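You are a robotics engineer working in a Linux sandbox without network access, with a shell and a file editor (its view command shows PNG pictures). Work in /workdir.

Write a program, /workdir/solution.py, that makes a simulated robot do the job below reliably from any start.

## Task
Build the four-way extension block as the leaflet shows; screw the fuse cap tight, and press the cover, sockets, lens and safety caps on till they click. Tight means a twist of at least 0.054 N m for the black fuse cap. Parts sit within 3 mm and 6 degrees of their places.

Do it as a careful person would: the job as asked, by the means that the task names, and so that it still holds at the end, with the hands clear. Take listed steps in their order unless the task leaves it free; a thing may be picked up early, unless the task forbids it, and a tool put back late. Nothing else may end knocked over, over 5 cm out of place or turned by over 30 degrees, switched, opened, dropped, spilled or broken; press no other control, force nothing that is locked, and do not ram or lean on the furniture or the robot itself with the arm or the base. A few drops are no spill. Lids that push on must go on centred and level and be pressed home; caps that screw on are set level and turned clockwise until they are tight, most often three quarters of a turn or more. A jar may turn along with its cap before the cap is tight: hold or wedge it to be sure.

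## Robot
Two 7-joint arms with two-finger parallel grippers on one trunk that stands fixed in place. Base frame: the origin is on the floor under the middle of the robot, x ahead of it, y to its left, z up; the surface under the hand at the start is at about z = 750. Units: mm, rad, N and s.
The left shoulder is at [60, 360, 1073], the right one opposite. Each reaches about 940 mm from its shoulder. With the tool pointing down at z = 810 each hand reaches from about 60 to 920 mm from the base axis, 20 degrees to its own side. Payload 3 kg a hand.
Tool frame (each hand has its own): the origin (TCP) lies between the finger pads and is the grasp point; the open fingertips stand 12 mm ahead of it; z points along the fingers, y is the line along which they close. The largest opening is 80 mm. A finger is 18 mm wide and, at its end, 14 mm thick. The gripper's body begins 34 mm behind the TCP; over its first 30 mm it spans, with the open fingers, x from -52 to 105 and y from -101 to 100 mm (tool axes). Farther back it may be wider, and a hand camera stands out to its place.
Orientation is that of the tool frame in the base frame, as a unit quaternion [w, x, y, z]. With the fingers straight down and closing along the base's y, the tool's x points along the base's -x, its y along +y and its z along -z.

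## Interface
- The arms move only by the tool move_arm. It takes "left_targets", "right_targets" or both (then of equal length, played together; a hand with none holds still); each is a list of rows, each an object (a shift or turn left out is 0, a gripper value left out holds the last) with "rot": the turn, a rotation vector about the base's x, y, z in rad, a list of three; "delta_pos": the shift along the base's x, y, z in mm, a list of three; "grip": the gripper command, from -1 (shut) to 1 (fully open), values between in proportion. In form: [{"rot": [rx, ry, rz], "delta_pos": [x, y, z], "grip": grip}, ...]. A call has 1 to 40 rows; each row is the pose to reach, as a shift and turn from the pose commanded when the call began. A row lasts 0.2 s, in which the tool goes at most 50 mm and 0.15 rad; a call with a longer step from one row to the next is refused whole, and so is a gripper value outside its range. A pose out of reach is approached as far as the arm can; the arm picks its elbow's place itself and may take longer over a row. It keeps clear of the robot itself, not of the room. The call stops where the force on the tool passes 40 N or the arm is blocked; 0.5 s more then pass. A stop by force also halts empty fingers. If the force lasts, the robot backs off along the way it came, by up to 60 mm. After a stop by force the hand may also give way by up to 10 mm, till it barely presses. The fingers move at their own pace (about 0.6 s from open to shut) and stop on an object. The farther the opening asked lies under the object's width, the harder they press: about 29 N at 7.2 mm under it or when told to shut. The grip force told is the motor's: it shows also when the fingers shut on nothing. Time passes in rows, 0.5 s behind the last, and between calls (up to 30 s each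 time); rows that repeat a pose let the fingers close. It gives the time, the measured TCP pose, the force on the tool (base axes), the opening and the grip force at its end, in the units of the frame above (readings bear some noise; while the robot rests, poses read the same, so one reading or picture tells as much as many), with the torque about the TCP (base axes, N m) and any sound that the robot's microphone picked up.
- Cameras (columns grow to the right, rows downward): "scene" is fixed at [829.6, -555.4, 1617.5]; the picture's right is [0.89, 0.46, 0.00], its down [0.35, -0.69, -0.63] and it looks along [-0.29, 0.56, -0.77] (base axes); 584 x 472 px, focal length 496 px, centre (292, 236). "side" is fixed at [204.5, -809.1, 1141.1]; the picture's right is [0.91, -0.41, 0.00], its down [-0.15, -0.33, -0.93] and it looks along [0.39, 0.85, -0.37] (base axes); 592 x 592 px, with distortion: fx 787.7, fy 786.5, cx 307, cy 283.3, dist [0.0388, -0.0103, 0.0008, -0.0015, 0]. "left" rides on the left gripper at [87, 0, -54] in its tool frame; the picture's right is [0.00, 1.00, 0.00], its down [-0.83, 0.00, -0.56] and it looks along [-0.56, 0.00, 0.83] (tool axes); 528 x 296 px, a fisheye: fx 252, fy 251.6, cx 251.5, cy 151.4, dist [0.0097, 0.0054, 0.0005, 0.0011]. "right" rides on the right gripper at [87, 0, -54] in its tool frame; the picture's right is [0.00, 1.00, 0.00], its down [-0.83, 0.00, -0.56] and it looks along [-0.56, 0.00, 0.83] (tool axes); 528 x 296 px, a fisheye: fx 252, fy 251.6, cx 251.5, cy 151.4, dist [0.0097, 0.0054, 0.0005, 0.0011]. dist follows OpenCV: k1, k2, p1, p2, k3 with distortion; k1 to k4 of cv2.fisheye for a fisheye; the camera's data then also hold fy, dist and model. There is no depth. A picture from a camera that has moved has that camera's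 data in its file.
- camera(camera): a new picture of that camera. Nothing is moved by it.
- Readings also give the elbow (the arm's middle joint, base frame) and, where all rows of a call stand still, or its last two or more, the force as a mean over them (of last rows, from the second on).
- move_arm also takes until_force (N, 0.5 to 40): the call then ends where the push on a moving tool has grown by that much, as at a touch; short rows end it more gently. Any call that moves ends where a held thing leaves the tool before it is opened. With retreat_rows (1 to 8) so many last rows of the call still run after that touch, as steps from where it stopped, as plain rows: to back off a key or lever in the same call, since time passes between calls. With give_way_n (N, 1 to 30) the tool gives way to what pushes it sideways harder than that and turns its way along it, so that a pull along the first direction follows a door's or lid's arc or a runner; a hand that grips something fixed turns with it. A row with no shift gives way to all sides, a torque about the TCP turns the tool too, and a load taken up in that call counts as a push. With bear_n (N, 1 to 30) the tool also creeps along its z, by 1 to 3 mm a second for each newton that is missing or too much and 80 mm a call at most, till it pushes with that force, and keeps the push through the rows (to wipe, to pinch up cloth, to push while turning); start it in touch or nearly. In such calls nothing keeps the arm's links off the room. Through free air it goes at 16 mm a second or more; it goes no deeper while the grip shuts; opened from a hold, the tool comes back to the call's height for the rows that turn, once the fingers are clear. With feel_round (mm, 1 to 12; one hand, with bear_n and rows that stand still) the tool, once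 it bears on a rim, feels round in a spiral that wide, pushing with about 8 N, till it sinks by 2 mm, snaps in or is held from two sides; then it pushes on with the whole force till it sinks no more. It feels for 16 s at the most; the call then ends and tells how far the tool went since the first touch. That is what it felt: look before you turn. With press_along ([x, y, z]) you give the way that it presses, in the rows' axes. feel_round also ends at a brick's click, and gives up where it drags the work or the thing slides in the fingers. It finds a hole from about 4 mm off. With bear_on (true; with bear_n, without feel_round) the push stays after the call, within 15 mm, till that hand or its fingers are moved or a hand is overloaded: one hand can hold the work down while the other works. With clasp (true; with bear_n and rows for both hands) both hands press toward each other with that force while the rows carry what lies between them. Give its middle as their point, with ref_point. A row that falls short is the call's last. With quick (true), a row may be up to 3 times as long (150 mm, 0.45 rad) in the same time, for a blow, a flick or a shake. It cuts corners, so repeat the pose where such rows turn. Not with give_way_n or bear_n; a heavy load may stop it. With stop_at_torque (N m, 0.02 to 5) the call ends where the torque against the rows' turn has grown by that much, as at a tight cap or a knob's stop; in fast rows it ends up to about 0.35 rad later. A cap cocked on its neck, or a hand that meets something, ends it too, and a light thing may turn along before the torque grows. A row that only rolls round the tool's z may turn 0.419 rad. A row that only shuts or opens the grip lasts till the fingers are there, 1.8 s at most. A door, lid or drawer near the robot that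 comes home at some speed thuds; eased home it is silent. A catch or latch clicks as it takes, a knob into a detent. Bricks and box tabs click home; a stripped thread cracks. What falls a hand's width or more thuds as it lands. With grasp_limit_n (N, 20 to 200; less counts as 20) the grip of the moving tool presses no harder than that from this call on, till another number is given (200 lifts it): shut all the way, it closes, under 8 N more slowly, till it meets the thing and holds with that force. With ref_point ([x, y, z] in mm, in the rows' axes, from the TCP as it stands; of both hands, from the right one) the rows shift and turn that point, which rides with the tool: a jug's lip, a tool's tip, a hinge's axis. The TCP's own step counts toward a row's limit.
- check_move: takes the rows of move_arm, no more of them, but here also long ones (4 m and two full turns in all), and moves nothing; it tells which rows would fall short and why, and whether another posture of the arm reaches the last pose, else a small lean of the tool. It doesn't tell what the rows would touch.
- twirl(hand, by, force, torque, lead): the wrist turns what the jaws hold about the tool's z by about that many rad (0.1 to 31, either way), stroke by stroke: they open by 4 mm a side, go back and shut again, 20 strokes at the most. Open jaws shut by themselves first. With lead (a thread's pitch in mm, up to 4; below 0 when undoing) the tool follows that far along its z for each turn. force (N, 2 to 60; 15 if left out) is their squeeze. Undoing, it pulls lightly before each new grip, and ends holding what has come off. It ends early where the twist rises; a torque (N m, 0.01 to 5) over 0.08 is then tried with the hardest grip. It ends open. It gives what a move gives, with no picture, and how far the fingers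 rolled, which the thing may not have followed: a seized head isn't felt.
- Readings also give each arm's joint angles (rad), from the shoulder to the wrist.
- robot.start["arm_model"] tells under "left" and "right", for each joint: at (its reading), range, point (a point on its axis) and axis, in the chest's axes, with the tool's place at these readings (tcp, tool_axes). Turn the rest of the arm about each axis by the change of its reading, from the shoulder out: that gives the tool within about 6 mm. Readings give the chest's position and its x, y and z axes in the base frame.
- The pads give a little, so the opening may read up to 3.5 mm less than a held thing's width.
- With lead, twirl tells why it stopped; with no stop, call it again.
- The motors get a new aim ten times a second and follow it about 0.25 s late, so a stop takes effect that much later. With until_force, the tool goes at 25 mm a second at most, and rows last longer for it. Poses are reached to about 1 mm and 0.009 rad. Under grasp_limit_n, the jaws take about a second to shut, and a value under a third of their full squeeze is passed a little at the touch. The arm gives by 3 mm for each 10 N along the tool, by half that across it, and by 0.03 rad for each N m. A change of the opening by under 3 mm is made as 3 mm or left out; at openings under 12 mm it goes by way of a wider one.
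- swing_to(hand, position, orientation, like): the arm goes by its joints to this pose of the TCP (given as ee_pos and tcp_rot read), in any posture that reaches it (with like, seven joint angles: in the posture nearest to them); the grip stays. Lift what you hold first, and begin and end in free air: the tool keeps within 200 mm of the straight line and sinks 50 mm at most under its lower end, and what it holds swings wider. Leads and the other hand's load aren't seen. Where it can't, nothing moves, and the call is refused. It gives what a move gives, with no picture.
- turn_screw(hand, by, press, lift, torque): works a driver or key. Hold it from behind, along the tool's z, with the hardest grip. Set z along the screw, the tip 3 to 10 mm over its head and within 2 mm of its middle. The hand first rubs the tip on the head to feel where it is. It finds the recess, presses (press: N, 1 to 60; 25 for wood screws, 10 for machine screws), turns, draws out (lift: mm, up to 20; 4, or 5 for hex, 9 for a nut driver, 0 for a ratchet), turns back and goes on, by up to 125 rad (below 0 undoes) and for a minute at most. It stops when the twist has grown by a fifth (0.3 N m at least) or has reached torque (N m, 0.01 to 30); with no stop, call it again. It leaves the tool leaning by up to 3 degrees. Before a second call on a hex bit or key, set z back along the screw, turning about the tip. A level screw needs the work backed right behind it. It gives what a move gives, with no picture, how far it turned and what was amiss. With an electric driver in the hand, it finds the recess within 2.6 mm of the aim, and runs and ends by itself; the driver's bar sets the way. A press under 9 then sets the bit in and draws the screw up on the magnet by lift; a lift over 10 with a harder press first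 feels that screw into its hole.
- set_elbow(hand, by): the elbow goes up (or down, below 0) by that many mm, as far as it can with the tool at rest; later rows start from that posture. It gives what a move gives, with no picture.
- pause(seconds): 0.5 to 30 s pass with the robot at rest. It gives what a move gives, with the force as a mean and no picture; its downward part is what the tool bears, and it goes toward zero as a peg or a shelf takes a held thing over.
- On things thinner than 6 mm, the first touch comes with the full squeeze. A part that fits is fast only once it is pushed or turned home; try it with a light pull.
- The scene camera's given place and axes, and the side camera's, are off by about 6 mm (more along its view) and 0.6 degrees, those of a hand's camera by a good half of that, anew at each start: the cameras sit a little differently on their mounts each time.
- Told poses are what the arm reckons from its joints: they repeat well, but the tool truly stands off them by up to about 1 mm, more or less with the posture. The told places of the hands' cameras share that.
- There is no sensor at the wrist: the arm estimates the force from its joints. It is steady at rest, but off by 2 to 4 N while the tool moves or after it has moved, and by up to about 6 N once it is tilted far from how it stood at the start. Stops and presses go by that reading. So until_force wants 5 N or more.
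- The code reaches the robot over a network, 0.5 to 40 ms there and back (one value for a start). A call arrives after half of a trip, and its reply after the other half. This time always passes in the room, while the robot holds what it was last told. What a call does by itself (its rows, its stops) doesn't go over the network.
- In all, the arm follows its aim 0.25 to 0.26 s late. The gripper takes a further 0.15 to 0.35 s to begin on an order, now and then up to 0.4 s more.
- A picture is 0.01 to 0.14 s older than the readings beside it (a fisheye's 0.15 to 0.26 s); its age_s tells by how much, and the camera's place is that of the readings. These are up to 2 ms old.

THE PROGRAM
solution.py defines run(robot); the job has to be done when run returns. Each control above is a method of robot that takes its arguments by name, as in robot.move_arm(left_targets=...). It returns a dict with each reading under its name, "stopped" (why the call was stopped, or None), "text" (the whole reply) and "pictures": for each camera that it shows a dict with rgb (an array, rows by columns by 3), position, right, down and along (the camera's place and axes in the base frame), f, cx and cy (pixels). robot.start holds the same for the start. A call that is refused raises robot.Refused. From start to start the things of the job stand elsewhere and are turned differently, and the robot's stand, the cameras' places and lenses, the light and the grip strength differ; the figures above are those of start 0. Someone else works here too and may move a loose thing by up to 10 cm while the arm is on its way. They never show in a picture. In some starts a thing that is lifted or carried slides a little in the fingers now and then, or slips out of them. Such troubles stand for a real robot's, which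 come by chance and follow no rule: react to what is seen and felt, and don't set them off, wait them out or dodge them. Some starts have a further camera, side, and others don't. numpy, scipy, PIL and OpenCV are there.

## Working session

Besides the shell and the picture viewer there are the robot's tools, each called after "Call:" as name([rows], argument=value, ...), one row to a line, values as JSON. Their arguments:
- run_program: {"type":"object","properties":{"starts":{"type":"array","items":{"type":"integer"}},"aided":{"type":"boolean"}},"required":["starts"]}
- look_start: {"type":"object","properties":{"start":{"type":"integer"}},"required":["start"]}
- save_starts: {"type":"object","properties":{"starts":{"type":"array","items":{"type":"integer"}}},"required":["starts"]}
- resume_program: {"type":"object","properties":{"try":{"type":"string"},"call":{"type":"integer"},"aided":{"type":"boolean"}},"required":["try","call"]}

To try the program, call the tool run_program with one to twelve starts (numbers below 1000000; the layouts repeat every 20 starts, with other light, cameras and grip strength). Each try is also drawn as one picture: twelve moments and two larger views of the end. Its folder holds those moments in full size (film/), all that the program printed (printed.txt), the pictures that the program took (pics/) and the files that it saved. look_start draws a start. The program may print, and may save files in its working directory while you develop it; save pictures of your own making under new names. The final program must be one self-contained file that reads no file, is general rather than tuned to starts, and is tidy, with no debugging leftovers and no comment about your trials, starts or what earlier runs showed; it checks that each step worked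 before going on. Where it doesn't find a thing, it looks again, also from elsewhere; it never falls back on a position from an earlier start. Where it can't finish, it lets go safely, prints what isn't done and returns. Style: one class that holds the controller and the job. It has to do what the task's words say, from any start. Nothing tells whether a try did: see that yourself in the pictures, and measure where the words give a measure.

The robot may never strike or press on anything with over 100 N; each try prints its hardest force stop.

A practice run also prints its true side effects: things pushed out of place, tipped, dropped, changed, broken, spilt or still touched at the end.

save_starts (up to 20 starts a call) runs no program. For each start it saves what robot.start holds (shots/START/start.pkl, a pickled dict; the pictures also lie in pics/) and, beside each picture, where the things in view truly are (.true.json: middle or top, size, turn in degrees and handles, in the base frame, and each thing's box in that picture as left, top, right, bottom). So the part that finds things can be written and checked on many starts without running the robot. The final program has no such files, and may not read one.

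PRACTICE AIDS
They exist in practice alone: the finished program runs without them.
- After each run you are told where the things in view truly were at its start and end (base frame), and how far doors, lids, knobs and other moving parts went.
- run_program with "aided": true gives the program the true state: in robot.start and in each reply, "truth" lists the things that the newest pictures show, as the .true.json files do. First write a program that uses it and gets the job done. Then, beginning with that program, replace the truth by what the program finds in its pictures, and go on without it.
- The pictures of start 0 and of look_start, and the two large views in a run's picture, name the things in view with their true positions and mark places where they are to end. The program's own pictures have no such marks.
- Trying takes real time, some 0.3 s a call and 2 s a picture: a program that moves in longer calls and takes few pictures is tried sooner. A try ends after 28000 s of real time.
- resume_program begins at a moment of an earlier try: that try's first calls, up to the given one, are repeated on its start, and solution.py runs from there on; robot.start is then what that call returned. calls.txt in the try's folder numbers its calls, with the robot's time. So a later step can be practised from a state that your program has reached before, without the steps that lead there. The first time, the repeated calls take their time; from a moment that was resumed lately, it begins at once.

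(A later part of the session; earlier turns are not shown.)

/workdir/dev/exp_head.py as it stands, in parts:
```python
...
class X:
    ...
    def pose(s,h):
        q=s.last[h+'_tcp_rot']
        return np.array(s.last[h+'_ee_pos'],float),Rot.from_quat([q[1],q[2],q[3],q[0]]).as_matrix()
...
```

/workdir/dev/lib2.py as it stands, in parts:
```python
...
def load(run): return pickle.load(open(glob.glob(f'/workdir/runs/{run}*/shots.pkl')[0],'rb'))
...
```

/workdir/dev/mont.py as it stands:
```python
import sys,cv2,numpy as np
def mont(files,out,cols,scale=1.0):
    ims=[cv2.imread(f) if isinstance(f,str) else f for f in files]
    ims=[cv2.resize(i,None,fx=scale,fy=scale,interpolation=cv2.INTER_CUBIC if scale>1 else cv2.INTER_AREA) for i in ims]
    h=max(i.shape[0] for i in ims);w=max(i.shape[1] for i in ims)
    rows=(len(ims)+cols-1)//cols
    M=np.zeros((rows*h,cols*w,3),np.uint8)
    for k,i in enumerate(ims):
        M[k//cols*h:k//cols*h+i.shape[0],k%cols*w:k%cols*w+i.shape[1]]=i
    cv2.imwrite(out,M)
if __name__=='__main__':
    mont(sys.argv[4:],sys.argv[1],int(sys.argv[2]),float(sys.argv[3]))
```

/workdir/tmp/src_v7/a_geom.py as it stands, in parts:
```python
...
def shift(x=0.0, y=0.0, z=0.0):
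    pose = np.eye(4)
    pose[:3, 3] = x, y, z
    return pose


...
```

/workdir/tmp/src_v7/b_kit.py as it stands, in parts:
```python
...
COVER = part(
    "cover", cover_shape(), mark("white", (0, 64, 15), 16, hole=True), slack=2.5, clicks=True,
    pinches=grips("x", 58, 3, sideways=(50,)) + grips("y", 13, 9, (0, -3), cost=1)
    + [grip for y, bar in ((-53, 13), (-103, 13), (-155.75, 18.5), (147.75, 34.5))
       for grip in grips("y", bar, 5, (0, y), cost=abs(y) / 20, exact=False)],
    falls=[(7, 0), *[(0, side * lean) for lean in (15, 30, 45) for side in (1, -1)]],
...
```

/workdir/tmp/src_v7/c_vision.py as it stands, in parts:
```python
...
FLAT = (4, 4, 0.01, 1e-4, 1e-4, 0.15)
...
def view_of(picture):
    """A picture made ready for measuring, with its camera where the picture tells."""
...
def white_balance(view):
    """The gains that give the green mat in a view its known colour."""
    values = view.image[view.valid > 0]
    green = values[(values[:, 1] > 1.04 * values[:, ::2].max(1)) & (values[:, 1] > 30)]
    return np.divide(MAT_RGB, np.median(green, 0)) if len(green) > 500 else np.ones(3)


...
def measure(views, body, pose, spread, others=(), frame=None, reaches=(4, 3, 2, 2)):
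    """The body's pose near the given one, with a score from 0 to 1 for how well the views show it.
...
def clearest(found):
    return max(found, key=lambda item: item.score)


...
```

Call:
run_program(starts=[2001,2003,2005,2008,2013,2016,2017,2018,2019,2020,2027,2034])

```text
start 2001: the program ran to its end; ended at 1300 s after 713 calls; force stops 0; side effects: none; picture: runs/039_start2001/film.png
truly, at the start (base frame, mm): black mains inlet middle [677.0, 530.0, 773.0], turned 80.0 degrees; brown contact rail middle [575.0, 405.0, 778.0], turned -90.0 degrees; green contact rail middle [625.0, 405.0, 778.0], turned -90.0 degrees; blue contact rail middle [675.0, 405.0, 778.0], turned -90.0 degrees; red push switch middle [751.0, 533.0, 779.0], turned 152.0 degrees; cartridge fuse middle [745.0, 320.0, 778.0], turned -90.0 degrees; white extension block cover middle [740.0, 100.0, 769.0], turned -90.0 degrees; black fuse cap middle [750.0, -120.0, 770.0], turned -90.0 degrees; orange pilot lens middle [750.0, -175.0, 777.0], turned -90.0 degrees; grey socket insert middle [476.0, -202.0, 757.0], turned 4.0 degrees; grey socket insert middle [493.0, -279.0, 759.0], turned 127.0 degrees; grey socket insert middle [667.0, -130.0, 769.0], turned -90.0 degrees; grey socket insert middle [667.0, -205.0, 769.0], turned -90.0 degrees; yellow safety cap middle [585.0, -280.0, 776.0], turned -90.0 degrees; yellow safety cap middle [667.0, -280.0, 776.0], turned -90.0 degrees; white extension block base middle [630.0, 100.0, 778.0], turned -90.0 degrees
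truly, at the end (base frame, mm): black mains inlet middle [630.0, 253.0, 776.0], turned -90.0 degrees; brown contact rail middle [616.0, 47.0, 775.0], turned -90.0 degrees; green contact rail middle [631.0, 47.0, 775.0], turned -90.0 degrees; blue contact rail middle [646.0, 47.0, 775.0], turned -90.0 degrees; red push switch middle [630.0, 220.0, 782.0], turned 90.0 degrees; cartridge fuse middle [630.0, 164.0, 792.0], turned -104.0 degrees; white extension block cover middle [631.0, 100.0, 786.0], turned -90.0 degrees; black fuse cap middle [630.0, 164.0, 804.0], turned -59.0 degrees; orange pilot lens middle [630.0, 192.0, 796.0], turned -44.0 degrees; grey socket insert middle [631.0, -28.0, 794.0], turned 90.0 degrees; grey socket insert middle [631.0, 122.0, 794.0], turned 90.0 degrees; grey socket insert middle [631.0, 22.0, 794.0], turned -90.0 degrees; grey socket insert middle [631.0, 72.0, 794.0], turned -90.0 degrees; yellow safety cap middle [631.0, 22.0, 803.0], turned -90.0 degrees; yellow safety cap middle [631.0, -28.0, 803.0], turned -90.0 degrees
truly, parts that move: top left built-in cupboard drawer slides from 0 (shut) to 353 (open) mm: 0 at the start, 0 to 0 on the way, 0 at the end
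The extension block is built.

start 2003: the program ran to its end; ended at 938 s after 559 calls; force stops 0; side effects: none; picture: runs/039_start2003/film.png
truly, at the start (base frame, mm): black mains inlet middle [853.0, 429.0, 773.0], turned 9.0 degrees; brown contact rail middle [675.0, 305.0, 778.0], turned -90.0 degrees; green contact rail middle [725.0, 305.0, 778.0], turned -90.0 degrees; blue contact rail middle [775.0, 305.0, 778.0], turned -90.0 degrees; red push switch middle [782.0, 431.0, 779.0], turned -20.0 degrees; cartridge fuse middle [845.0, 220.0, 778.0], turned -90.0 degrees; white extension block cover middle [840.0, 0.0, 769.0], turned -90.0 degrees; black fuse cap middle [850.0, -220.0, 770.0], turned -90.0 degrees; orange pilot lens middle [850.0, -275.0, 777.0], turned -90.0 degrees; grey socket insert middle [583.0, -298.0, 757.0], turned -117.0 degrees; grey socket insert middle [685.0, -305.0, 769.0], turned -90.0 degrees; grey socket insert middle [767.0, -230.0, 769.0], turned -90.0 degrees; grey socket insert middle [767.0, -305.0, 769.0], turned -90.0 degrees; yellow safety cap middle [588.0, -176.0, 762.0], turned 18.0 degrees; yellow safety cap middle [767.0, -380.0, 776.0], turned -90.0 degrees; white extension block base middle [730.0, 0.0, 778.0], turned -90.0 degrees
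truly, at the end (base frame, mm): black mains inlet middle [730.0, 153.0, 776.0], turned -90.0 degrees; brown contact rail middle [715.0, -53.0, 775.0], turned -90.0 degrees; green contact rail middle [730.0, -53.0, 775.0], turned -90.0 degrees; blue contact rail middle [744.0, -53.0, 775.0], turned -90.0 degrees; red push switch middle [730.0, 121.0, 782.0], turned -90.0 degrees; cartridge fuse middle [730.0, 65.0, 792.0], turned -104.0 degrees; white extension block cover middle [730.0, 0.0, 786.0], turned -90.0 degrees; black fuse cap middle [730.0, 64.0, 804.0], turned -76.0 degrees; orange pilot lens middle [730.0, 92.0, 796.0], turned -30.0 degrees; grey socket insert middle [730.0, -128.0, 794.0], turned -90.0 degrees; grey socket insert middle [730.0, -28.0, 794.0], turned -90.0 degrees; grey socket insert middle [730.0, -78.0, 794.0], turned -90.0 degrees; grey socket insert middle [730.0, 22.0, 794.0], turned -90.0 degrees; yellow safety cap middle [730.0, -78.0, 803.0], turned -90.0 degrees; yellow safety cap middle [730.0, -128.0, 803.0], turned -90.0 degrees
truly, parts that move: top left built-in cupboard drawer slides from 0 (shut) to 353 (open) mm: 0 at the start, 0 to 0 on the way, 0 at the end
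The extension block is built.

start 2005: the program ran to its end; ended at 1034 s after 583 calls; force stops 0; side effects: none; picture: runs/039_start2005/film.png
truly, at the start (base frame, mm): black mains inlet middle [588.0, 420.0, 773.0], turned 128.0 degrees; brown contact rail middle [525.0, 305.0, 778.0], turned -90.0 degrees; green contact rail middle [458.0, 56.0, 760.0], turned 95.0 degrees; blue contact rail middle [625.0, 305.0, 778.0], turned -90.0 degrees; red push switch middle [695.0, 275.0, 779.0], turned -90.0 degrees; cartridge fuse middle [695.0, 220.0, 778.0], turned -90.0 degrees; white extension block cover middle [690.0, 0.0, 769.0], turned -90.0 degrees; black fuse cap middle [700.0, -220.0, 770.0], turned -90.0 degrees; orange pilot lens middle [700.0, -275.0, 777.0], turned -90.0 degrees; grey socket insert middle [535.0, -230.0, 769.0], turned -90.0 degrees; grey socket insert middle [446.0, -285.0, 759.0], turned -81.0 degrees; grey socket insert middle [617.0, -230.0, 769.0], turned -90.0 degrees; grey socket insert middle [617.0, -305.0, 769.0], turned -90.0 degrees; yellow safety cap middle [443.0, -338.0, 762.0], turned -95.0 degrees; yellow safety cap middle [617.0, -380.0, 776.0], turned -90.0 degrees; white extension block base middle [580.0, 0.0, 778.0], turned -90.0 degrees
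truly, at the end (base frame, mm): black mains inlet middle [580.0, 153.0, 776.0], turned -89.0 degrees; brown contact rail middle [566.0, -53.0, 775.0], turned -90.0 degrees; green contact rail middle [581.0, -53.0, 775.0], turned 90.0 degrees; blue contact rail middle [596.0, -53.0, 775.0], turned -90.0 degrees; red push switch middle [581.0, 120.0, 782.0], turned -90.0 degrees; cartridge fuse middle [581.0, 64.0, 792.0], turned -108.0 degrees; white extension block cover middle [581.0, 0.0, 786.0], turned -90.0 degrees; black fuse cap middle [580.0, 64.0, 804.0], turned -60.0 degrees; orange pilot lens middle [580.0, 92.0, 796.0], turned -45.0 degrees; grey socket insert middle [581.0, -128.0, 794.0], turned -90.0 degrees; grey socket insert middle [581.0, 22.0, 794.0], turned -90.0 degrees; grey socket insert middle [581.0, -78.0, 794.0], turned -90.0 degrees; grey socket insert middle [581.0, -28.0, 794.0], turned -90.0 degrees; yellow safety cap middle [581.0, -78.0, 803.0], turned -90.0 degrees; yellow safety cap middle [581.0, -128.0, 803.0], turned -90.0 degrees
truly, parts that move: top left built-in cupboard drawer slides from 0 (shut) to 353 (open) mm: 0 at the start, 0 to 0 on the way, 0 at the end
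The extension block is built.

start 2008: the program ran to its end; ended at 2069 s after 1134 calls; force stops 0; side effects: none; picture: runs/039_start2008/film.png
truly, at the start (base frame, mm): black mains inlet middle [836.0, 585.0, 773.0], turned -138.0 degrees; brown contact rail middle [675.0, 455.0, 778.0], turned -90.0 degrees; green contact rail middle [725.0, 455.0, 778.0], turned -90.0 degrees; blue contact rail middle [775.0, 455.0, 778.0], turned -90.0 degrees; red push switch middle [845.0, 425.0, 779.0], turned -90.0 degrees; cartridge fuse middle [845.0, 370.0, 778.0], turned -90.0 degrees; white extension block cover middle [840.0, 150.0, 769.0], turned -90.0 degrees; black fuse cap middle [850.0, -70.0, 770.0], turned -90.0 degrees; orange pilot lens middle [850.0, -125.0, 777.0], turned -90.0 degrees; grey socket insert middle [596.0, -8.0, 759.0], turned -101.0 degrees; grey socket insert middle [685.0, -155.0, 769.0], turned -90.0 degrees; grey socket insert middle [767.0, -80.0, 769.0], turned -90.0 degrees; grey socket insert middle [767.0, -155.0, 769.0], turned -90.0 degrees; yellow safety cap middle [584.0, -230.0, 762.0], turned -152.0 degrees; yellow safety cap middle [767.0, -230.0, 776.0], turned -90.0 degrees; grey trousers middle [594.0, -793.0, 764.0], its own corners (two of the hem, then the upper outer ends) [[372.0, -1060.0, 752.0], [568.0, -1222.0, 756.0], [804.0, -852.0, 756.0], [932.0, -576.0, 756.0]], the middle of its top edge [884.0, -745.0, 752.0], 54% lying open
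truly, at the end (base frame, mm): black mains inlet middle [747.0, 304.0, 776.0], turned -90.0 degrees; brown contact rail middle [733.0, 97.0, 775.0], turned -90.0 degrees; green contact rail middle [748.0, 98.0, 775.0], turned -90.0 degrees; blue contact rail middle [763.0, 98.0, 775.0], turned -90.0 degrees; red push switch middle [747.0, 271.0, 782.0], turned 90.0 degrees; cartridge fuse middle [748.0, 215.0, 792.0], turned -105.0 degrees; white extension block cover middle [748.0, 151.0, 786.0], turned -90.0 degrees; black fuse cap middle [748.0, 215.0, 804.0], turned 151.0 degrees; orange pilot lens middle [747.0, 243.0, 796.0], turned 90.0 degrees; grey socket insert middle [748.0, 23.0, 794.0], turned -90.0 degrees; grey socket insert middle [748.0, 123.0, 794.0], turned -90.0 degrees; grey socket insert middle [748.0, 73.0, 794.0], turned -91.0 degrees; grey socket insert middle [748.0, 173.0, 794.0], turned 90.0 degrees; yellow safety cap middle [748.0, 73.0, 803.0], turned -88.0 degrees; yellow safety cap middle [748.0, 23.0, 803.0], turned -90.0 degrees
truly, parts that move: top left built-in cupboard drawer slides from 0 (shut) to 353 (open) mm: 0 at the start, 0 to 0 on the way, 0 at the end
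The extension block is built.

start 2013: the program ran to its end; ended at 955 s after 575 calls; force stops 0; side effects: none; picture: runs/039_start2013/film.png
truly, at the start (base frame, mm): black mains inlet middle [817.0, 463.0, 773.0], turned 7.0 degrees; brown contact rail middle [625.0, 355.0, 778.0], turned -90.0 degrees; green contact rail middle [675.0, 355.0, 778.0], turned -90.0 degrees; blue contact rail middle [725.0, 355.0, 778.0], turned -90.0 degrees; red push switch middle [774.0, 478.0, 779.0], turned -163.0 degrees; cartridge fuse middle [795.0, 270.0, 778.0], turned -90.0 degrees; white extension block cover middle [790.0, 50.0, 769.0], turned -90.0 degrees; black fuse cap middle [800.0, -170.0, 770.0], turned -90.0 degrees; orange pilot lens middle [800.0, -225.0, 777.0], turned -90.0 degrees; grey socket insert middle [540.0, -164.0, 757.0], turned 15.0 degrees; grey socket insert middle [635.0, -255.0, 769.0], turned -90.0 degrees; grey socket insert middle [717.0, -180.0, 769.0], turned -90.0 degrees; grey socket insert middle [717.0, -255.0, 769.0], turned -90.0 degrees; yellow safety cap middle [538.0, -226.0, 762.0], turned -179.0 degrees; yellow safety cap middle [717.0, -330.0, 776.0], turned -90.0 degrees; white extension block base middle [680.0, 50.0, 778.0], turned -90.0 degrees
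truly, at the end (base frame, mm): black mains inlet middle [681.0, 203.0, 776.0], turned -90.0 degrees; brown contact rail middle [666.0, -3.0, 775.0], turned -90.0 degrees; green contact rail middle [681.0, -2.0, 775.0], turned -90.0 degrees; blue contact rail middle [696.0, -3.0, 775.0], turned -90.0 degrees; red push switch middle [680.0, 170.0, 782.0], turned 90.0 degrees; cartridge fuse middle [681.0, 114.0, 792.0], turned -105.0 degrees; white extension block cover middle [681.0, 50.0, 786.0], turned -90.0 degrees; black fuse cap middle [681.0, 114.0, 804.0], turned -56.0 degrees; orange pilot lens middle [681.0, 142.0, 796.0], turned -44.0 degrees; grey socket insert middle [681.0, -78.0, 794.0], turned 90.0 degrees; grey socket insert middle [681.0, 22.0, 794.0], turned -90.0 degrees; grey socket insert middle [681.0, -28.0, 794.0], turned -90.0 degrees; grey socket insert middle [681.0, 72.0, 794.0], turned -90.0 degrees; yellow safety cap middle [681.0, -28.0, 803.0], turned 90.0 degrees; yellow safety cap middle [681.0, -78.0, 803.0], turned -90.0 degrees
truly, parts that move: top left built-in cupboard drawer slides from 0 (shut) to 353 (open) mm: 0 at the start, 0 to 0 on the way, 0 at the end
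The extension block is built.

start 2016: the program ran to its end; ended at 1356 s after 767 calls; force stops 0; side effects: none; picture: runs/039_start2016/film.png
truly, at the start (base frame, mm): black mains inlet middle [745.0, 490.0, 773.0], turned -90.0 degrees; brown contact rail middle [575.0, 455.0, 778.0], turned -90.0 degrees; green contact rail middle [625.0, 455.0, 778.0], turned -90.0 degrees; blue contact rail middle [675.0, 455.0, 778.0], turned -90.0 degrees; red push switch middle [745.0, 425.0, 779.0], turned -90.0 degrees; cartridge fuse middle [745.0, 370.0, 778.0], turned -90.0 degrees; white extension block cover middle [740.0, 150.0, 769.0], turned -90.0 degrees; black fuse cap middle [750.0, -70.0, 770.0], turned -90.0 degrees; orange pilot lens middle [750.0, -125.0, 777.0], turned -90.0 degrees; grey socket insert middle [494.0, -213.0, 759.0], turned 34.0 degrees; grey socket insert middle [585.0, -155.0, 769.0], turned -90.0 degrees; grey socket insert middle [667.0, -80.0, 769.0], turned -90.0 degrees; grey socket insert middle [667.0, -155.0, 769.0], turned -90.0 degrees; yellow safety cap middle [488.0, -90.0, 762.0], turned -53.0 degrees; yellow safety cap middle [667.0, -230.0, 776.0], turned -90.0 degrees; white extension block base middle [630.0, 150.0, 778.0], turned -90.0 degrees
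truly, at the end (base frame, mm): black mains inlet middle [630.0, 303.0, 776.0], turned -90.0 degrees; brown contact rail middle [615.0, 97.0, 775.0], turned -90.0 degrees; green contact rail middle [630.0, 97.0, 775.0], turned -90.0 degrees; blue contact rail middle [645.0, 97.0, 775.0], turned -90.0 degrees; red push switch middle [630.0, 270.0, 782.0], turned 90.0 degrees; cartridge fuse middle [630.0, 214.0, 792.0], turned -107.0 degrees; white extension block cover middle [630.0, 150.0, 786.0], turned -90.0 degrees; black fuse cap middle [630.0, 214.0, 804.0], turned -75.0 degrees; orange pilot lens middle [630.0, 242.0, 796.0], turned 44.0 degrees; grey socket insert middle [630.0, 172.0, 794.0], turned 90.0 degrees; grey socket insert middle [630.0, 22.0, 794.0], turned -90.0 degrees; grey socket insert middle [630.0, 122.0, 794.0], turned -90.0 degrees; grey socket insert middle [630.0, 72.0, 794.0], turned -90.0 degrees; yellow safety cap middle [630.0, 72.0, 803.0], turned -90.0 degrees; yellow safety cap middle [630.0, 22.0, 803.0], turned -90.0 degrees; white extension block base middle [630.0, 150.0, 778.0], turned -90.0 degrees
truly, parts that move: top left built-in cupboard drawer slides from 0 (shut) to 353 (open) mm: 0 at the start, 0 to 0 on the way, 0 at the end
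The extension block is built.

start 2017: the program ran to its end; ended at 867 s after 526 calls; force stops 0; side effects: none; picture: runs/039_start2017/film.png
truly, at the start (base frame, mm): black mains inlet middle [724.0, 426.0, 773.0], turned -14.0 degrees; brown contact rail middle [525.0, 305.0, 778.0], turned -90.0 degrees; green contact rail middle [575.0, 305.0, 778.0], turned -90.0 degrees; blue contact rail middle [625.0, 305.0, 778.0], turned -90.0 degrees; red push switch middle [695.0, 275.0, 779.0], turned -90.0 degrees; cartridge fuse middle [695.0, 220.0, 778.0], turned -90.0 degrees; white extension block cover middle [690.0, 0.0, 769.0], turned -90.0 degrees; black fuse cap middle [700.0, -220.0, 770.0], turned -90.0 degrees; orange pilot lens middle [700.0, -275.0, 777.0], turned -90.0 degrees; grey socket insert middle [535.0, -230.0, 769.0], turned -90.0 degrees; grey socket insert middle [438.0, -226.0, 757.0], turned -57.0 degrees; grey socket insert middle [617.0, -230.0, 769.0], turned -90.0 degrees; grey socket insert middle [617.0, -305.0, 769.0], turned -90.0 degrees; yellow safety cap middle [453.0, -425.0, 762.0], turned 50.0 degrees; yellow safety cap middle [617.0, -380.0, 776.0], turned -90.0 degrees; white extension block base middle [580.0, 0.0, 778.0], turned -90.0 degrees
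truly, at the end (base frame, mm): black mains inlet middle [580.0, 154.0, 776.0], turned -90.0 degrees; brown contact rail middle [566.0, -52.0, 775.0], turned -90.0 degrees; green contact rail middle [581.0, -52.0, 775.0], turned -90.0 degrees; blue contact rail middle [596.0, -52.0, 775.0], turned -90.0 degrees; red push switch middle [581.0, 121.0, 782.0], turned -90.0 degrees; cartridge fuse middle [581.0, 65.0, 792.0], turned -106.0 degrees; white extension block cover middle [581.0, 0.0, 786.0], turned -90.0 degrees; black fuse cap middle [581.0, 64.0, 804.0], turned -60.0 degrees; orange pilot lens middle [581.0, 92.0, 796.0], turned -44.0 degrees; grey socket insert middle [581.0, -28.0, 794.0], turned -90.0 degrees; grey socket insert middle [581.0, -128.0, 794.0], turned -90.0 degrees; grey socket insert middle [581.0, -78.0, 794.0], turned -90.0 degrees; grey socket insert middle [581.0, 22.0, 794.0], turned -90.0 degrees; yellow safety cap middle [581.0, -78.0, 803.0], turned 90.0 degrees; yellow safety cap middle [581.0, -128.0, 803.0], turned -90.0 degrees
The extension block is built.

start 2018: the program ran to its end; ended at 930 s after 553 calls; force stops 0; side effects: none; picture: runs/039_start2018/film.png
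truly, at the start (base frame, mm): black mains inlet middle [692.0, 527.0, 773.0], turned -148.0 degrees; brown contact rail middle [525.0, 405.0, 778.0], turned -90.0 degrees; green contact rail middle [575.0, 405.0, 778.0], turned -90.0 degrees; blue contact rail middle [625.0, 405.0, 778.0], turned -90.0 degrees; red push switch middle [695.0, 375.0, 779.0], turned -90.0 degrees; cartridge fuse middle [695.0, 320.0, 778.0], turned -90.0 degrees; white extension block cover middle [690.0, 100.0, 769.0], turned -90.0 degrees; black fuse cap middle [700.0, -120.0, 770.0], turned -90.0 degrees; orange pilot lens middle [700.0, -175.0, 777.0], turned -90.0 degrees; grey socket insert middle [535.0, -130.0, 769.0], turned -90.0 degrees; grey socket insert middle [426.0, -44.0, 757.0], turned 95.0 degrees; grey socket insert middle [617.0, -130.0, 769.0], turned -90.0 degrees; grey socket insert middle [617.0, -205.0, 769.0], turned -90.0 degrees; yellow safety cap middle [427.0, -115.0, 762.0], turned 112.0 degrees; yellow safety cap middle [617.0, -280.0, 776.0], turned -90.0 degrees; white extension block base middle [580.0, 100.0, 778.0], turned -90.0 degrees
truly, at the end (base frame, mm): black mains inlet middle [581.0, 253.0, 776.0], turned -90.0 degrees; brown contact rail middle [566.0, 47.0, 775.0], turned -90.0 degrees; green contact rail middle [581.0, 47.0, 775.0], turned -90.0 degrees; blue contact rail middle [596.0, 48.0, 775.0], turned -90.0 degrees; red push switch middle [580.0, 221.0, 782.0], turned 90.0 degrees; cartridge fuse middle [581.0, 165.0, 792.0], turned -105.0 degrees; white extension block cover middle [581.0, 100.0, 786.0], turned -90.0 degrees; black fuse cap middle [581.0, 164.0, 804.0], turned -60.0 degrees; orange pilot lens middle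 [581.0, 192.0, 796.0], turned -45.0 degrees; grey socket insert middle [581.0, 72.0, 794.0], turned -90.0 degrees; grey socket insert middle [580.0, -28.0, 794.0], turned 89.0 degrees; grey socket insert middle [581.0, 122.0, 794.0], turned -90.0 degrees; grey socket insert middle [580.0, 22.0, 794.0], turned -90.0 degrees; yellow safety cap middle [580.0, 22.0, 803.0], turned 90.0 degrees; yellow safety cap middle [580.0, -28.0, 803.0], turned -90.0 degrees; white extension block base middle [581.0, 100.0, 778.0], turned -90.0 degrees
The extension block is built.

start 2019: the program ran to its end; ended at 872 s after 532 calls; force stops 0; side effects: none; picture: runs/039_start2019/film.png
truly, at the start (base frame, mm): black mains inlet middle [656.0, 532.0, 773.0], turned 176.0 degrees; brown contact rail middle [525.0, 405.0, 778.0], turned -90.0 degrees; green contact rail middle [575.0, 405.0, 778.0], turned -90.0 degrees; blue contact rail middle [625.0, 405.0, 778.0], turned -90.0 degrees; red push switch middle [695.0, 375.0, 779.0], turned -90.0 degrees; cartridge fuse middle [695.0, 320.0, 778.0], turned -90.0 degrees; white extension block cover middle [690.0, 100.0, 769.0], turned -90.0 degrees; black fuse cap middle [700.0, -120.0, 770.0], turned -90.0 degrees; orange pilot lens middle [700.0, -175.0, 777.0], turned -90.0 degrees; grey socket insert middle [436.0, -133.0, 757.0], turned -28.0 degrees; grey socket insert middle [535.0, -205.0, 769.0], turned -90.0 degrees; grey socket insert middle [617.0, -130.0, 769.0], turned -90.0 degrees; grey socket insert middle [617.0, -205.0, 769.0], turned -90.0 degrees; yellow safety cap middle [455.0, -233.0, 762.0], turned 143.0 degrees; yellow safety cap middle [617.0, -280.0, 776.0], turned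 -90.0 degrees; white extension block base middle [580.0, 100.0, 778.0], turned -90.0 degrees
truly, at the end (base frame, mm): black mains inlet middle [579.0, 253.0, 776.0], turned -90.0 degrees; brown contact rail middle [565.0, 48.0, 775.0], turned -90.0 degrees; green contact rail middle [580.0, 48.0, 775.0], turned -90.0 degrees; blue contact rail middle [595.0, 48.0, 775.0], turned -90.0 degrees; red push switch middle [580.0, 220.0, 782.0], turned 90.0 degrees; cartridge fuse middle [580.0, 164.0, 792.0], turned -106.0 degrees; white extension block cover middle [580.0, 100.0, 786.0], turned -90.0 degrees; black fuse cap middle [580.0, 164.0, 804.0], turned -60.0 degrees; orange pilot lens middle [580.0, 192.0, 796.0], turned -44.0 degrees; grey socket insert middle [580.0, -28.0, 794.0], turned 90.0 degrees; grey socket insert middle [580.0, 72.0, 794.0], turned -90.0 degrees; grey socket insert middle [580.0, 122.0, 794.0], turned -90.0 degrees; grey socket insert middle [580.0, 22.0, 794.0], turned -90.0 degrees; yellow safety cap middle [580.0, 22.0, 803.0], turned 90.0 degrees; yellow safety cap middle [580.0, -28.0, 803.0], turned -90.0 degrees; white extension block base middle [580.0, 100.0, 778.0], turned -90.0 degrees
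truly, parts that move: top left built-in cupboard drawer slides from 0 (shut) to 353 (open) mm: 0 at the start, 0 to 0 on the way, 0 at the end
The extension block is built.

start 2020: the program ran to its end; ended at 894 s after 529 calls; force stops 0; side effects: none; picture: runs/039_start2020/film.png
truly, at the start (base frame, mm): black mains inlet middle [744.0, 474.0, 773.0], turned 57.0 degrees; brown contact rail middle [525.0, 355.0, 778.0], turned -90.0 degrees; green contact rail middle [575.0, 355.0, 778.0], turned -90.0 degrees; blue contact rail middle [625.0, 355.0, 778.0], turned -90.0 degrees; red push switch middle [695.0, 325.0, 779.0], turned -90.0 degrees; cartridge fuse middle [695.0, 270.0, 778.0], turned -90.0 degrees; white extension block cover middle [690.0, 50.0, 769.0], turned -90.0 degrees; black fuse cap middle [700.0, -170.0, 770.0], turned -90.0 degrees; orange pilot lens middle [700.0, -225.0, 777.0], turned -90.0 degrees; grey socket insert middle [535.0, -180.0, 769.0], turned -90.0 degrees; grey socket insert middle [448.0, -369.0, 763.0], turned 45.0 degrees; grey socket insert middle [617.0, -180.0, 769.0], turned -90.0 degrees; grey socket insert middle [617.0, -255.0, 769.0], turned -90.0 degrees; yellow safety cap middle [444.0, -280.0, 762.0], turned -159.0 degrees; yellow safety cap middle [617.0, -330.0, 776.0], turned -90.0 degrees; white extension block base middle [580.0, 50.0, 778.0], turned -90.0 degrees
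truly, at the end (base frame, mm): black mains inlet middle [581.0, 203.0, 776.0], turned -90.0 degrees; brown contact rail middle [566.0, -3.0, 775.0], turned -90.0 degrees; green contact rail middle [581.0, -3.0, 775.0], turned -90.0 degrees; blue contact rail middle [596.0, -3.0, 775.0], turned -90.0 degrees; red push switch middle [581.0, 170.0, 782.0], turned -90.0 degrees; cartridge fuse middle [580.0, 114.0, 792.0], turned -101.0 degrees; white extension block cover middle [581.0, 50.0, 786.0], turned -90.0 degrees; black fuse cap middle [581.0, 114.0, 804.0], turned -60.0 degrees; orange pilot lens middle [581.0, 142.0, 796.0], turned -44.0 degrees; grey socket insert middle [581.0, -78.0, 794.0], turned -90.0 degrees; grey socket insert middle [581.0, 72.0, 794.0], turned 90.0 degrees; grey socket insert middle [581.0, -28.0, 794.0], turned -90.0 degrees; grey socket insert middle [581.0, 22.0, 794.0], turned -90.0 degrees; yellow safety cap middle [581.0, -28.0, 803.0], turned -90.0 degrees; yellow safety cap middle [581.0, -78.0, 803.0], turned -90.0 degrees
truly, parts that move: top left built-in cupboard drawer slides from 0 (shut) to 353 (open) mm: 0 at the start, 0 to 0 on the way, 0 at the end
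The extension block is built.

start 2027: the program ran to its end; ended at 937 s after 556 calls; force stops 0; side effects: none; picture: runs/039_start2027/film.png
truly, at the start (base frame, mm): black mains inlet middle [810.0, 376.0, 773.0], turned -125.0 degrees; brown contact rail middle [625.0, 255.0, 778.0], turned -90.0 degrees; green contact rail middle [675.0, 255.0, 778.0], turned -90.0 degrees; blue contact rail middle [725.0, 255.0, 778.0], turned -90.0 degrees; red push switch middle [795.0, 225.0, 779.0], turned -90.0 degrees; cartridge fuse middle [795.0, 170.0, 778.0], turned -90.0 degrees; white extension block cover middle [790.0, -50.0, 769.0], turned -90.0 degrees; black fuse cap middle [800.0, -270.0, 770.0], turned -90.0 degrees; orange pilot lens middle [800.0, -325.0, 777.0], turned -90.0 degrees; grey socket insert middle [534.0, -294.0, 757.0], turned -85.0 degrees; grey socket insert middle [635.0, -355.0, 769.0], turned -90.0 degrees; grey socket insert middle [717.0, -280.0, 769.0], turned -90.0 degrees; grey socket insert middle [717.0, -355.0, 769.0], turned -90.0 degrees; yellow safety cap middle [538.0, -218.0, 762.0], turned 114.0 degrees; yellow safety cap middle [717.0, -430.0, 776.0], turned -90.0 degrees; white extension block base middle [680.0, -50.0, 778.0], turned -90.0 degrees
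truly, at the end (base frame, mm): black mains inlet middle [680.0, 103.0, 776.0], turned -90.0 degrees; brown contact rail middle [665.0, -102.0, 775.0], turned -90.0 degrees; green contact rail middle [680.0, -103.0, 775.0], turned -90.0 degrees; blue contact rail middle [695.0, -103.0, 775.0], turned -90.0 degrees; red push switch middle [680.0, 71.0, 782.0], turned -89.0 degrees; cartridge fuse middle [680.0, 15.0, 792.0], turned -105.0 degrees; white extension block cover middle [680.0, -50.0, 786.0], turned -90.0 degrees; black fuse cap middle [680.0, 14.0, 804.0], turned -58.0 degrees; orange pilot lens middle [680.0, 42.0, 796.0], turned -30.0 degrees; grey socket insert middle [681.0, -178.0, 794.0], turned -90.0 degrees; grey socket insert middle [680.0, -78.0, 794.0], turned -90.0 degrees; grey socket insert middle [680.0, -128.0, 794.0], turned -90.0 degrees; grey socket insert middle [680.0, -28.0, 794.0], turned -90.0 degrees; yellow safety cap middle [680.0, -128.0, 803.0], turned 90.0 degrees; yellow safety cap middle [681.0, -178.0, 803.0], turned -90.0 degrees
truly, parts that move: top left built-in cupboard drawer slides from 0 (shut) to 353 (open) mm: 0 at the start, 0 to 0 on the way, 0 at the end
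The extension block is built.

start 2034: the program ran to its end; ended at 1211 s after 694 calls; force stops 0; side effects: none; picture: runs/039_start2034/film.png
truly, at the start (base frame, mm): black mains inlet middle [724.0, 583.0, 773.0], turned -76.0 degrees; brown contact rail middle [625.0, 455.0, 778.0], turned -90.0 degrees; green contact rail middle [675.0, 455.0, 778.0], turned -90.0 degrees; blue contact rail middle [725.0, 455.0, 778.0], turned -90.0 degrees; red push switch middle [795.0, 425.0, 779.0], turned -90.0 degrees; cartridge fuse middle [795.0, 370.0, 778.0], turned -90.0 degrees; white extension block cover middle [790.0, 150.0, 769.0], turned -90.0 degrees; black fuse cap middle [800.0, -70.0, 770.0], turned -90.0 degrees; orange pilot lens middle [800.0, -125.0, 777.0], turned -90.0 degrees; grey socket insert middle [539.0, -87.0, 757.0], turned -99.0 degrees; grey socket insert middle [528.0, -196.0, 757.0], turned -31.0 degrees; grey socket insert middle [717.0, -80.0, 769.0], turned -90.0 degrees; grey socket insert middle [717.0, -155.0, 769.0], turned -90.0 degrees; yellow safety cap middle [635.0, -230.0, 776.0], turned -90.0 degrees; yellow safety cap middle [717.0, -230.0, 776.0], turned -90.0 degrees; grey trousers middle [544.0, -793.0, 764.0], its own corners (two of the hem, then the upper outer ends) [[322.0, -1060.0, 752.0], [518.0, -1222.0, 756.0], [754.0, -852.0, 756.0], [882.0, -576.0, 756.0]], the middle of its top edge [834.0, -745.0, 752.0], 54% lying open
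truly, at the end (base frame, mm): black mains inlet middle [680.0, 304.0, 776.0], turned -90.0 degrees; brown contact rail middle [666.0, 97.0, 775.0], turned -90.0 degrees; green contact rail middle [681.0, 97.0, 775.0], turned -90.0 degrees; blue contact rail middle [696.0, 98.0, 775.0], turned -90.0 degrees; red push switch middle [680.0, 271.0, 782.0], turned 90.0 degrees; cartridge fuse middle [681.0, 215.0, 792.0], turned -104.0 degrees; white extension block cover middle [681.0, 151.0, 786.0], turned -90.0 degrees; black fuse cap middle [681.0, 215.0, 804.0], turned 148.0 degrees; orange pilot lens middle [681.0, 243.0, 796.0], turned 16.0 degrees; grey socket insert middle [681.0, 123.0, 794.0], turned -90.0 degrees; grey socket insert middle [681.0, 23.0, 794.0], turned -90.0 degrees; grey socket insert middle [681.0, 173.0, 794.0], turned -90.0 degrees; grey socket insert middle [681.0, 73.0, 794.0], turned -90.0 degrees; yellow safety cap middle [681.0, 73.0, 803.0], turned -90.0 degrees; yellow safety cap middle [681.0, 23.0, 803.0], turned -90.0 degrees
truly, parts that move: top left built-in cupboard drawer slides from 0 (shut) to 353 (open) mm: 0 at the start, 0 to 0 on the way, 0 at the end
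The extension block is built.
```

```bash
cd /workdir; ls runs/039_start2008 runs/039_start2008/film; ls runs/039_start2008/pics | head -5; ls runs/039_start2008/pics | wc -l; sed -n '1,6p' runs/039_start2008/calls.txt | cut -c1-250; grep -n -i -E "left the tool|stopped|twirl" runs/039_start2008/calls.txt | cut -c1-200 | head -30
```

```text
runs/039_start2008:
calls.txt
film
film.png
pics
printed.txt
solution.py

runs/039_start2008/film:
00_0s.png
01_49s.png
02_104s.png
03_181s.png
04_288s.png
05_434s.png
06_722s.png
07_1001s.png
08_1257s.png
09_1494s.png
10_1839s.png
11_2069s.png
000_left.json
000_left.png
000_right.json
000_right.png
000_scene.json
354
1 1.0 s move_arm
2 1.8 s swing_to
3 3.2 s swing_to
4 6.2 s move_arm
5 8.2 s swing_to
6 9.2 s pause
373:373 685.5 s twirl
374:374 697.5 s twirl
```

View /workdir/runs/039_start2008/film.png

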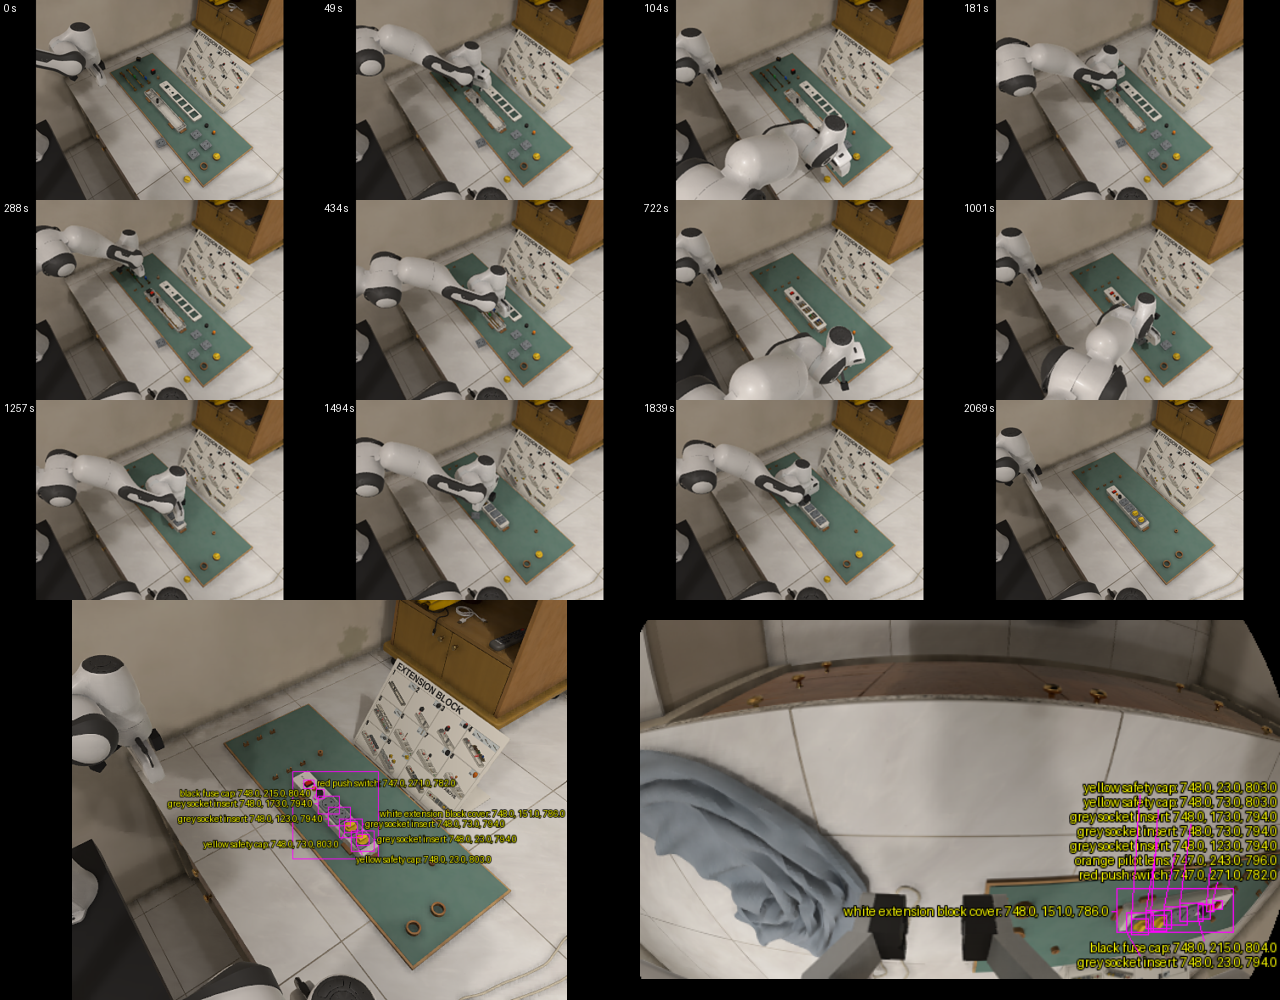

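```bash
cd /workdir; cmp solution.py tmp/final_v2.py && echo same; cd dev; python3 - <<'E'
import glob,cv2,json,numpy as np
from mont import mont
R='/workdir/runs/039_start2008/'
calls=[l.split() for l in open(R+'calls.txt')]
cams=[(int(c[0]),float(c[1])) for c in calls if c[3]=='camera']
fs=sorted(f for f in glob.glob(R+'pics/*.png') if '000_' not in f)
print(len(cams),len(fs),fs[:3],fs[-2:])
sel=[(c,f) for c,f in zip(cams,fs) if 1270<c[1]<1950]
print(len(sel))
ims=[]
for c,f in sel[::2][:28]:
    im=cv2.resize(cv2.imread(f)[::-1,::-1],(396,222));cv2.putText(im,f'{c[0]} {c[1]:.0f}s',(3,14),0,.5,(0,255,255));ims.append(im)
mont(ims,'/workdir/tmp/m.png',4)
E
```

```text
same
173 173 ['/workdir/runs/039_start2008/pics/008_left.png', '/workdir/runs/039_start2008/pics/012_left.png', '/workdir/runs/039_start2008/pics/015_left.png'] ['/workdir/runs/039_start2008/pics/993_left.png', '/workdir/runs/039_start2008/pics/996_left.png']
45
```

View /workdir/tmp/m.png

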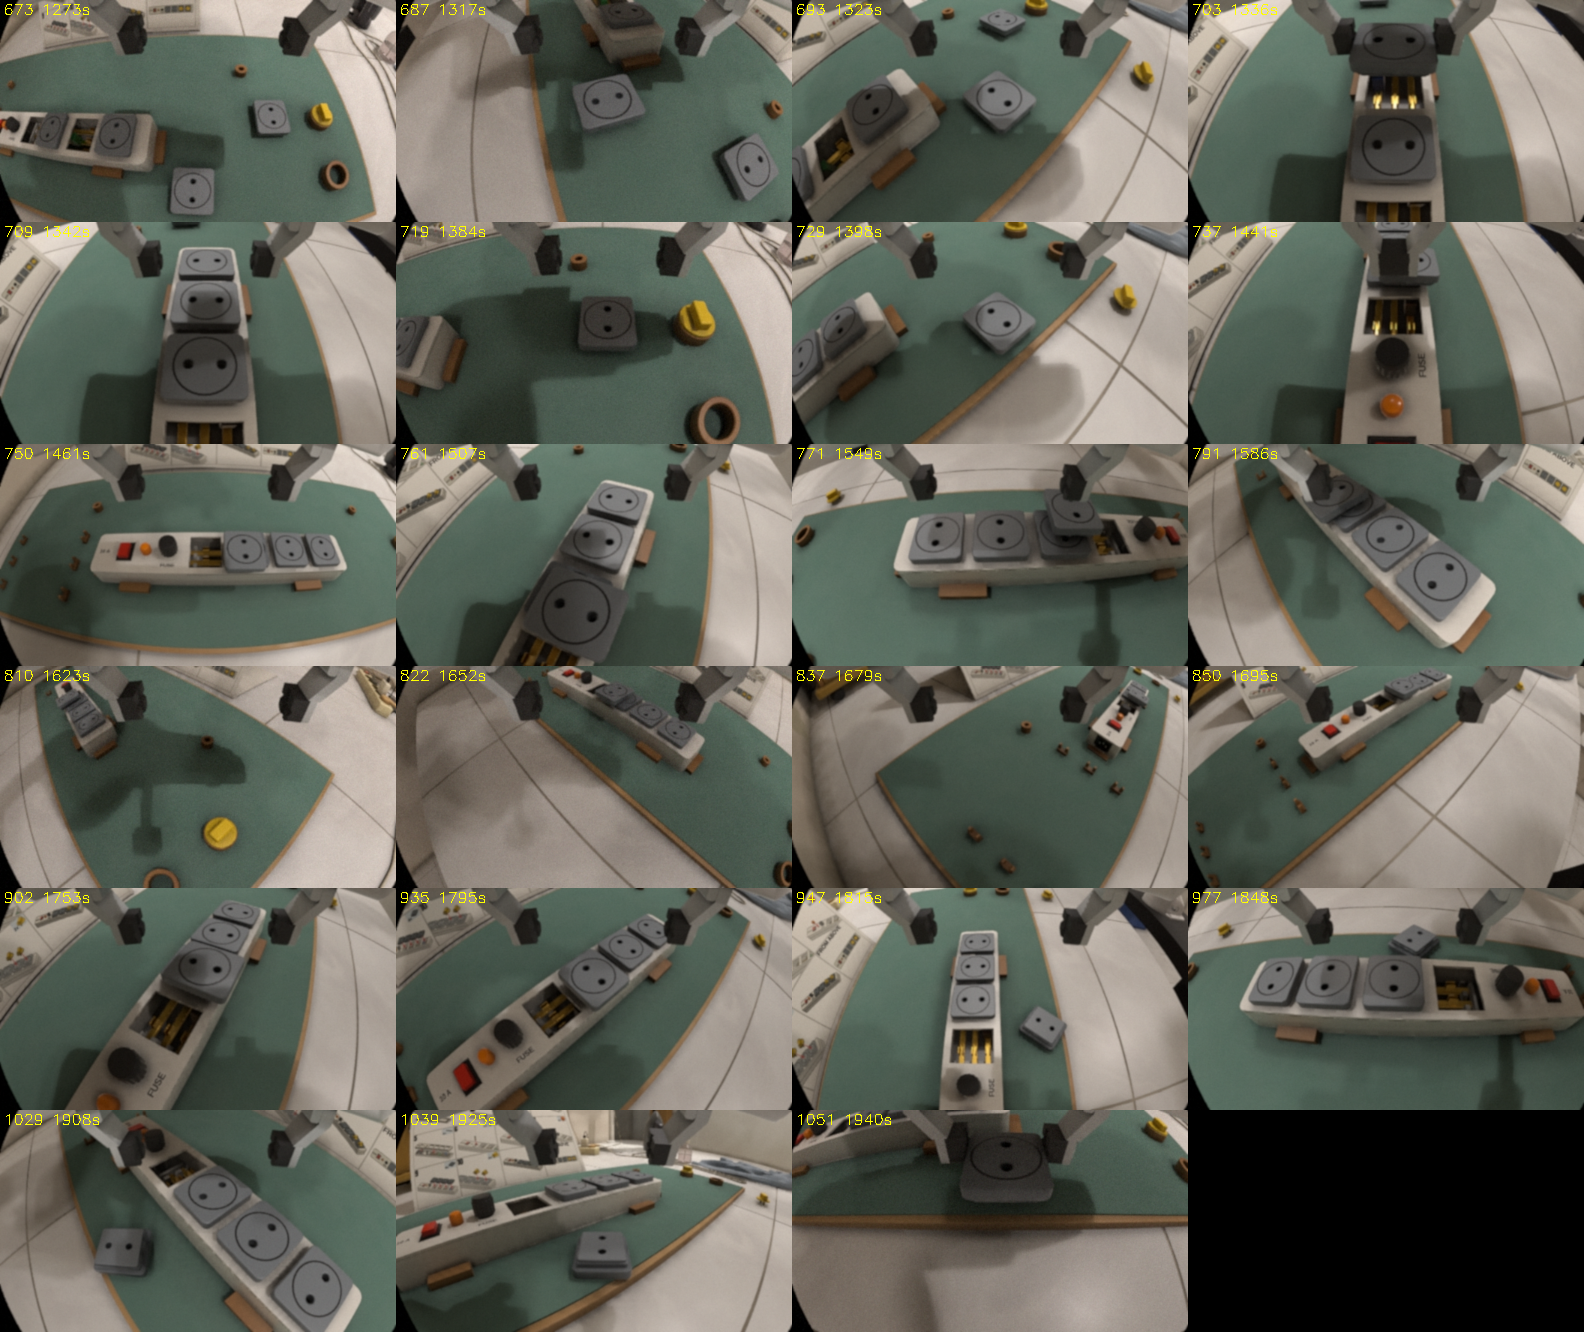

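```bash
cd /workdir/dev; export OMP_NUM_THREADS=1; cat ../runs/039_start2008/pics/993_left.json | head -c 700; echo; python3 - <<'E'
from lib3 import *
R='/workdir/runs/039_start2008/'
T={int(l.split()[0]):float(l.split()[1]) for l in open(R+'calls.txt')}
fs=sorted((int(f.split('/')[-1].split('_')[0]),f) for f in glob.glob(R+'pics/*.png'))
ims=[];out=[]
for n,f in fs:
    if n<380: continue
    d=json.load(open(f[:-4]+'.json'));d['rgb']=cv2.imread(f)[...,::-1]
    v=view_of(d);v.gain=white_balance(v)
    s=clearest(measure([v],COVER.body,shift(x,150,778),FLAT) for x in (730,736,742,748))
    if s.score>.2: out.append(f'{n}{f.split("_")[-1][0]}:{s.pose[0,3]:.0f}')
print(' '.join(out))
E
```

```text
{"position": [595.5, -30.3, 889.0], "right": [0.6917, 0.7222, 0.0025], "down": [0.5971, -0.5739, 0.5605], "along": [0.4063, -0.3862, -0.8281], "f": 252.0, "cx": 251.5, "cy": 151.4, "fy": 251.6, "dist": [0.0097, 0.0054, 0.0005, 0.0011], "model": "fisheye", "age_s": 0.207}
405l:729 436r:730 456r:735 461r:732 468r:729 472r:736 478r:729 543l:745 580r:732 583r:734 587r:731 595r:728 599r:735 605r:728 651r:733 654r:729 663r:733 690l:730 694l:731 711l:731 731l:731 739r:733 742r:735 746r:736 749r:734 756l:733 759l:732 762l:725 766l:725 787l:729 800l:746 804l:748 822l:747 826l:748 830l:747 847r:743 859r:751 869r:750 878r:750 1095l:744 1107l:749 1127r:748 1166r:752 1169r:750 1172r:748
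```

```bash
cd /workdir/dev; export OMP_NUM_THREADS=1; python3 - <<'E'
import glob,cv2,json,numpy as np
from mont import mont
R='/workdir/runs/039_start2008/'
calls=[l.split() for l in open(R+'calls.txt')]
cams=[(int(c[0]),float(c[1])) for c in calls if c[3]=='camera']
fs=sorted((int(f.split('/')[-1].split('_')[0]),f) for f in glob.glob(R+'pics/*.png') if '/000_' not in f)
ims=[]
for c,(n,f) in zip(cams,fs):
    if 720<n<1075 and len(ims)<28:
        im=cv2.resize(cv2.imread(f)[::-1,::-1],(396,222));cv2.putText(im,f'{c[0]} ({n}) {c[1]:.0f}s',(3,14),0,.5,(0,255,255));ims.append(im)
mont(ims,'/workdir/tmp/m.png',4)
E
```

```text
(no output)
```

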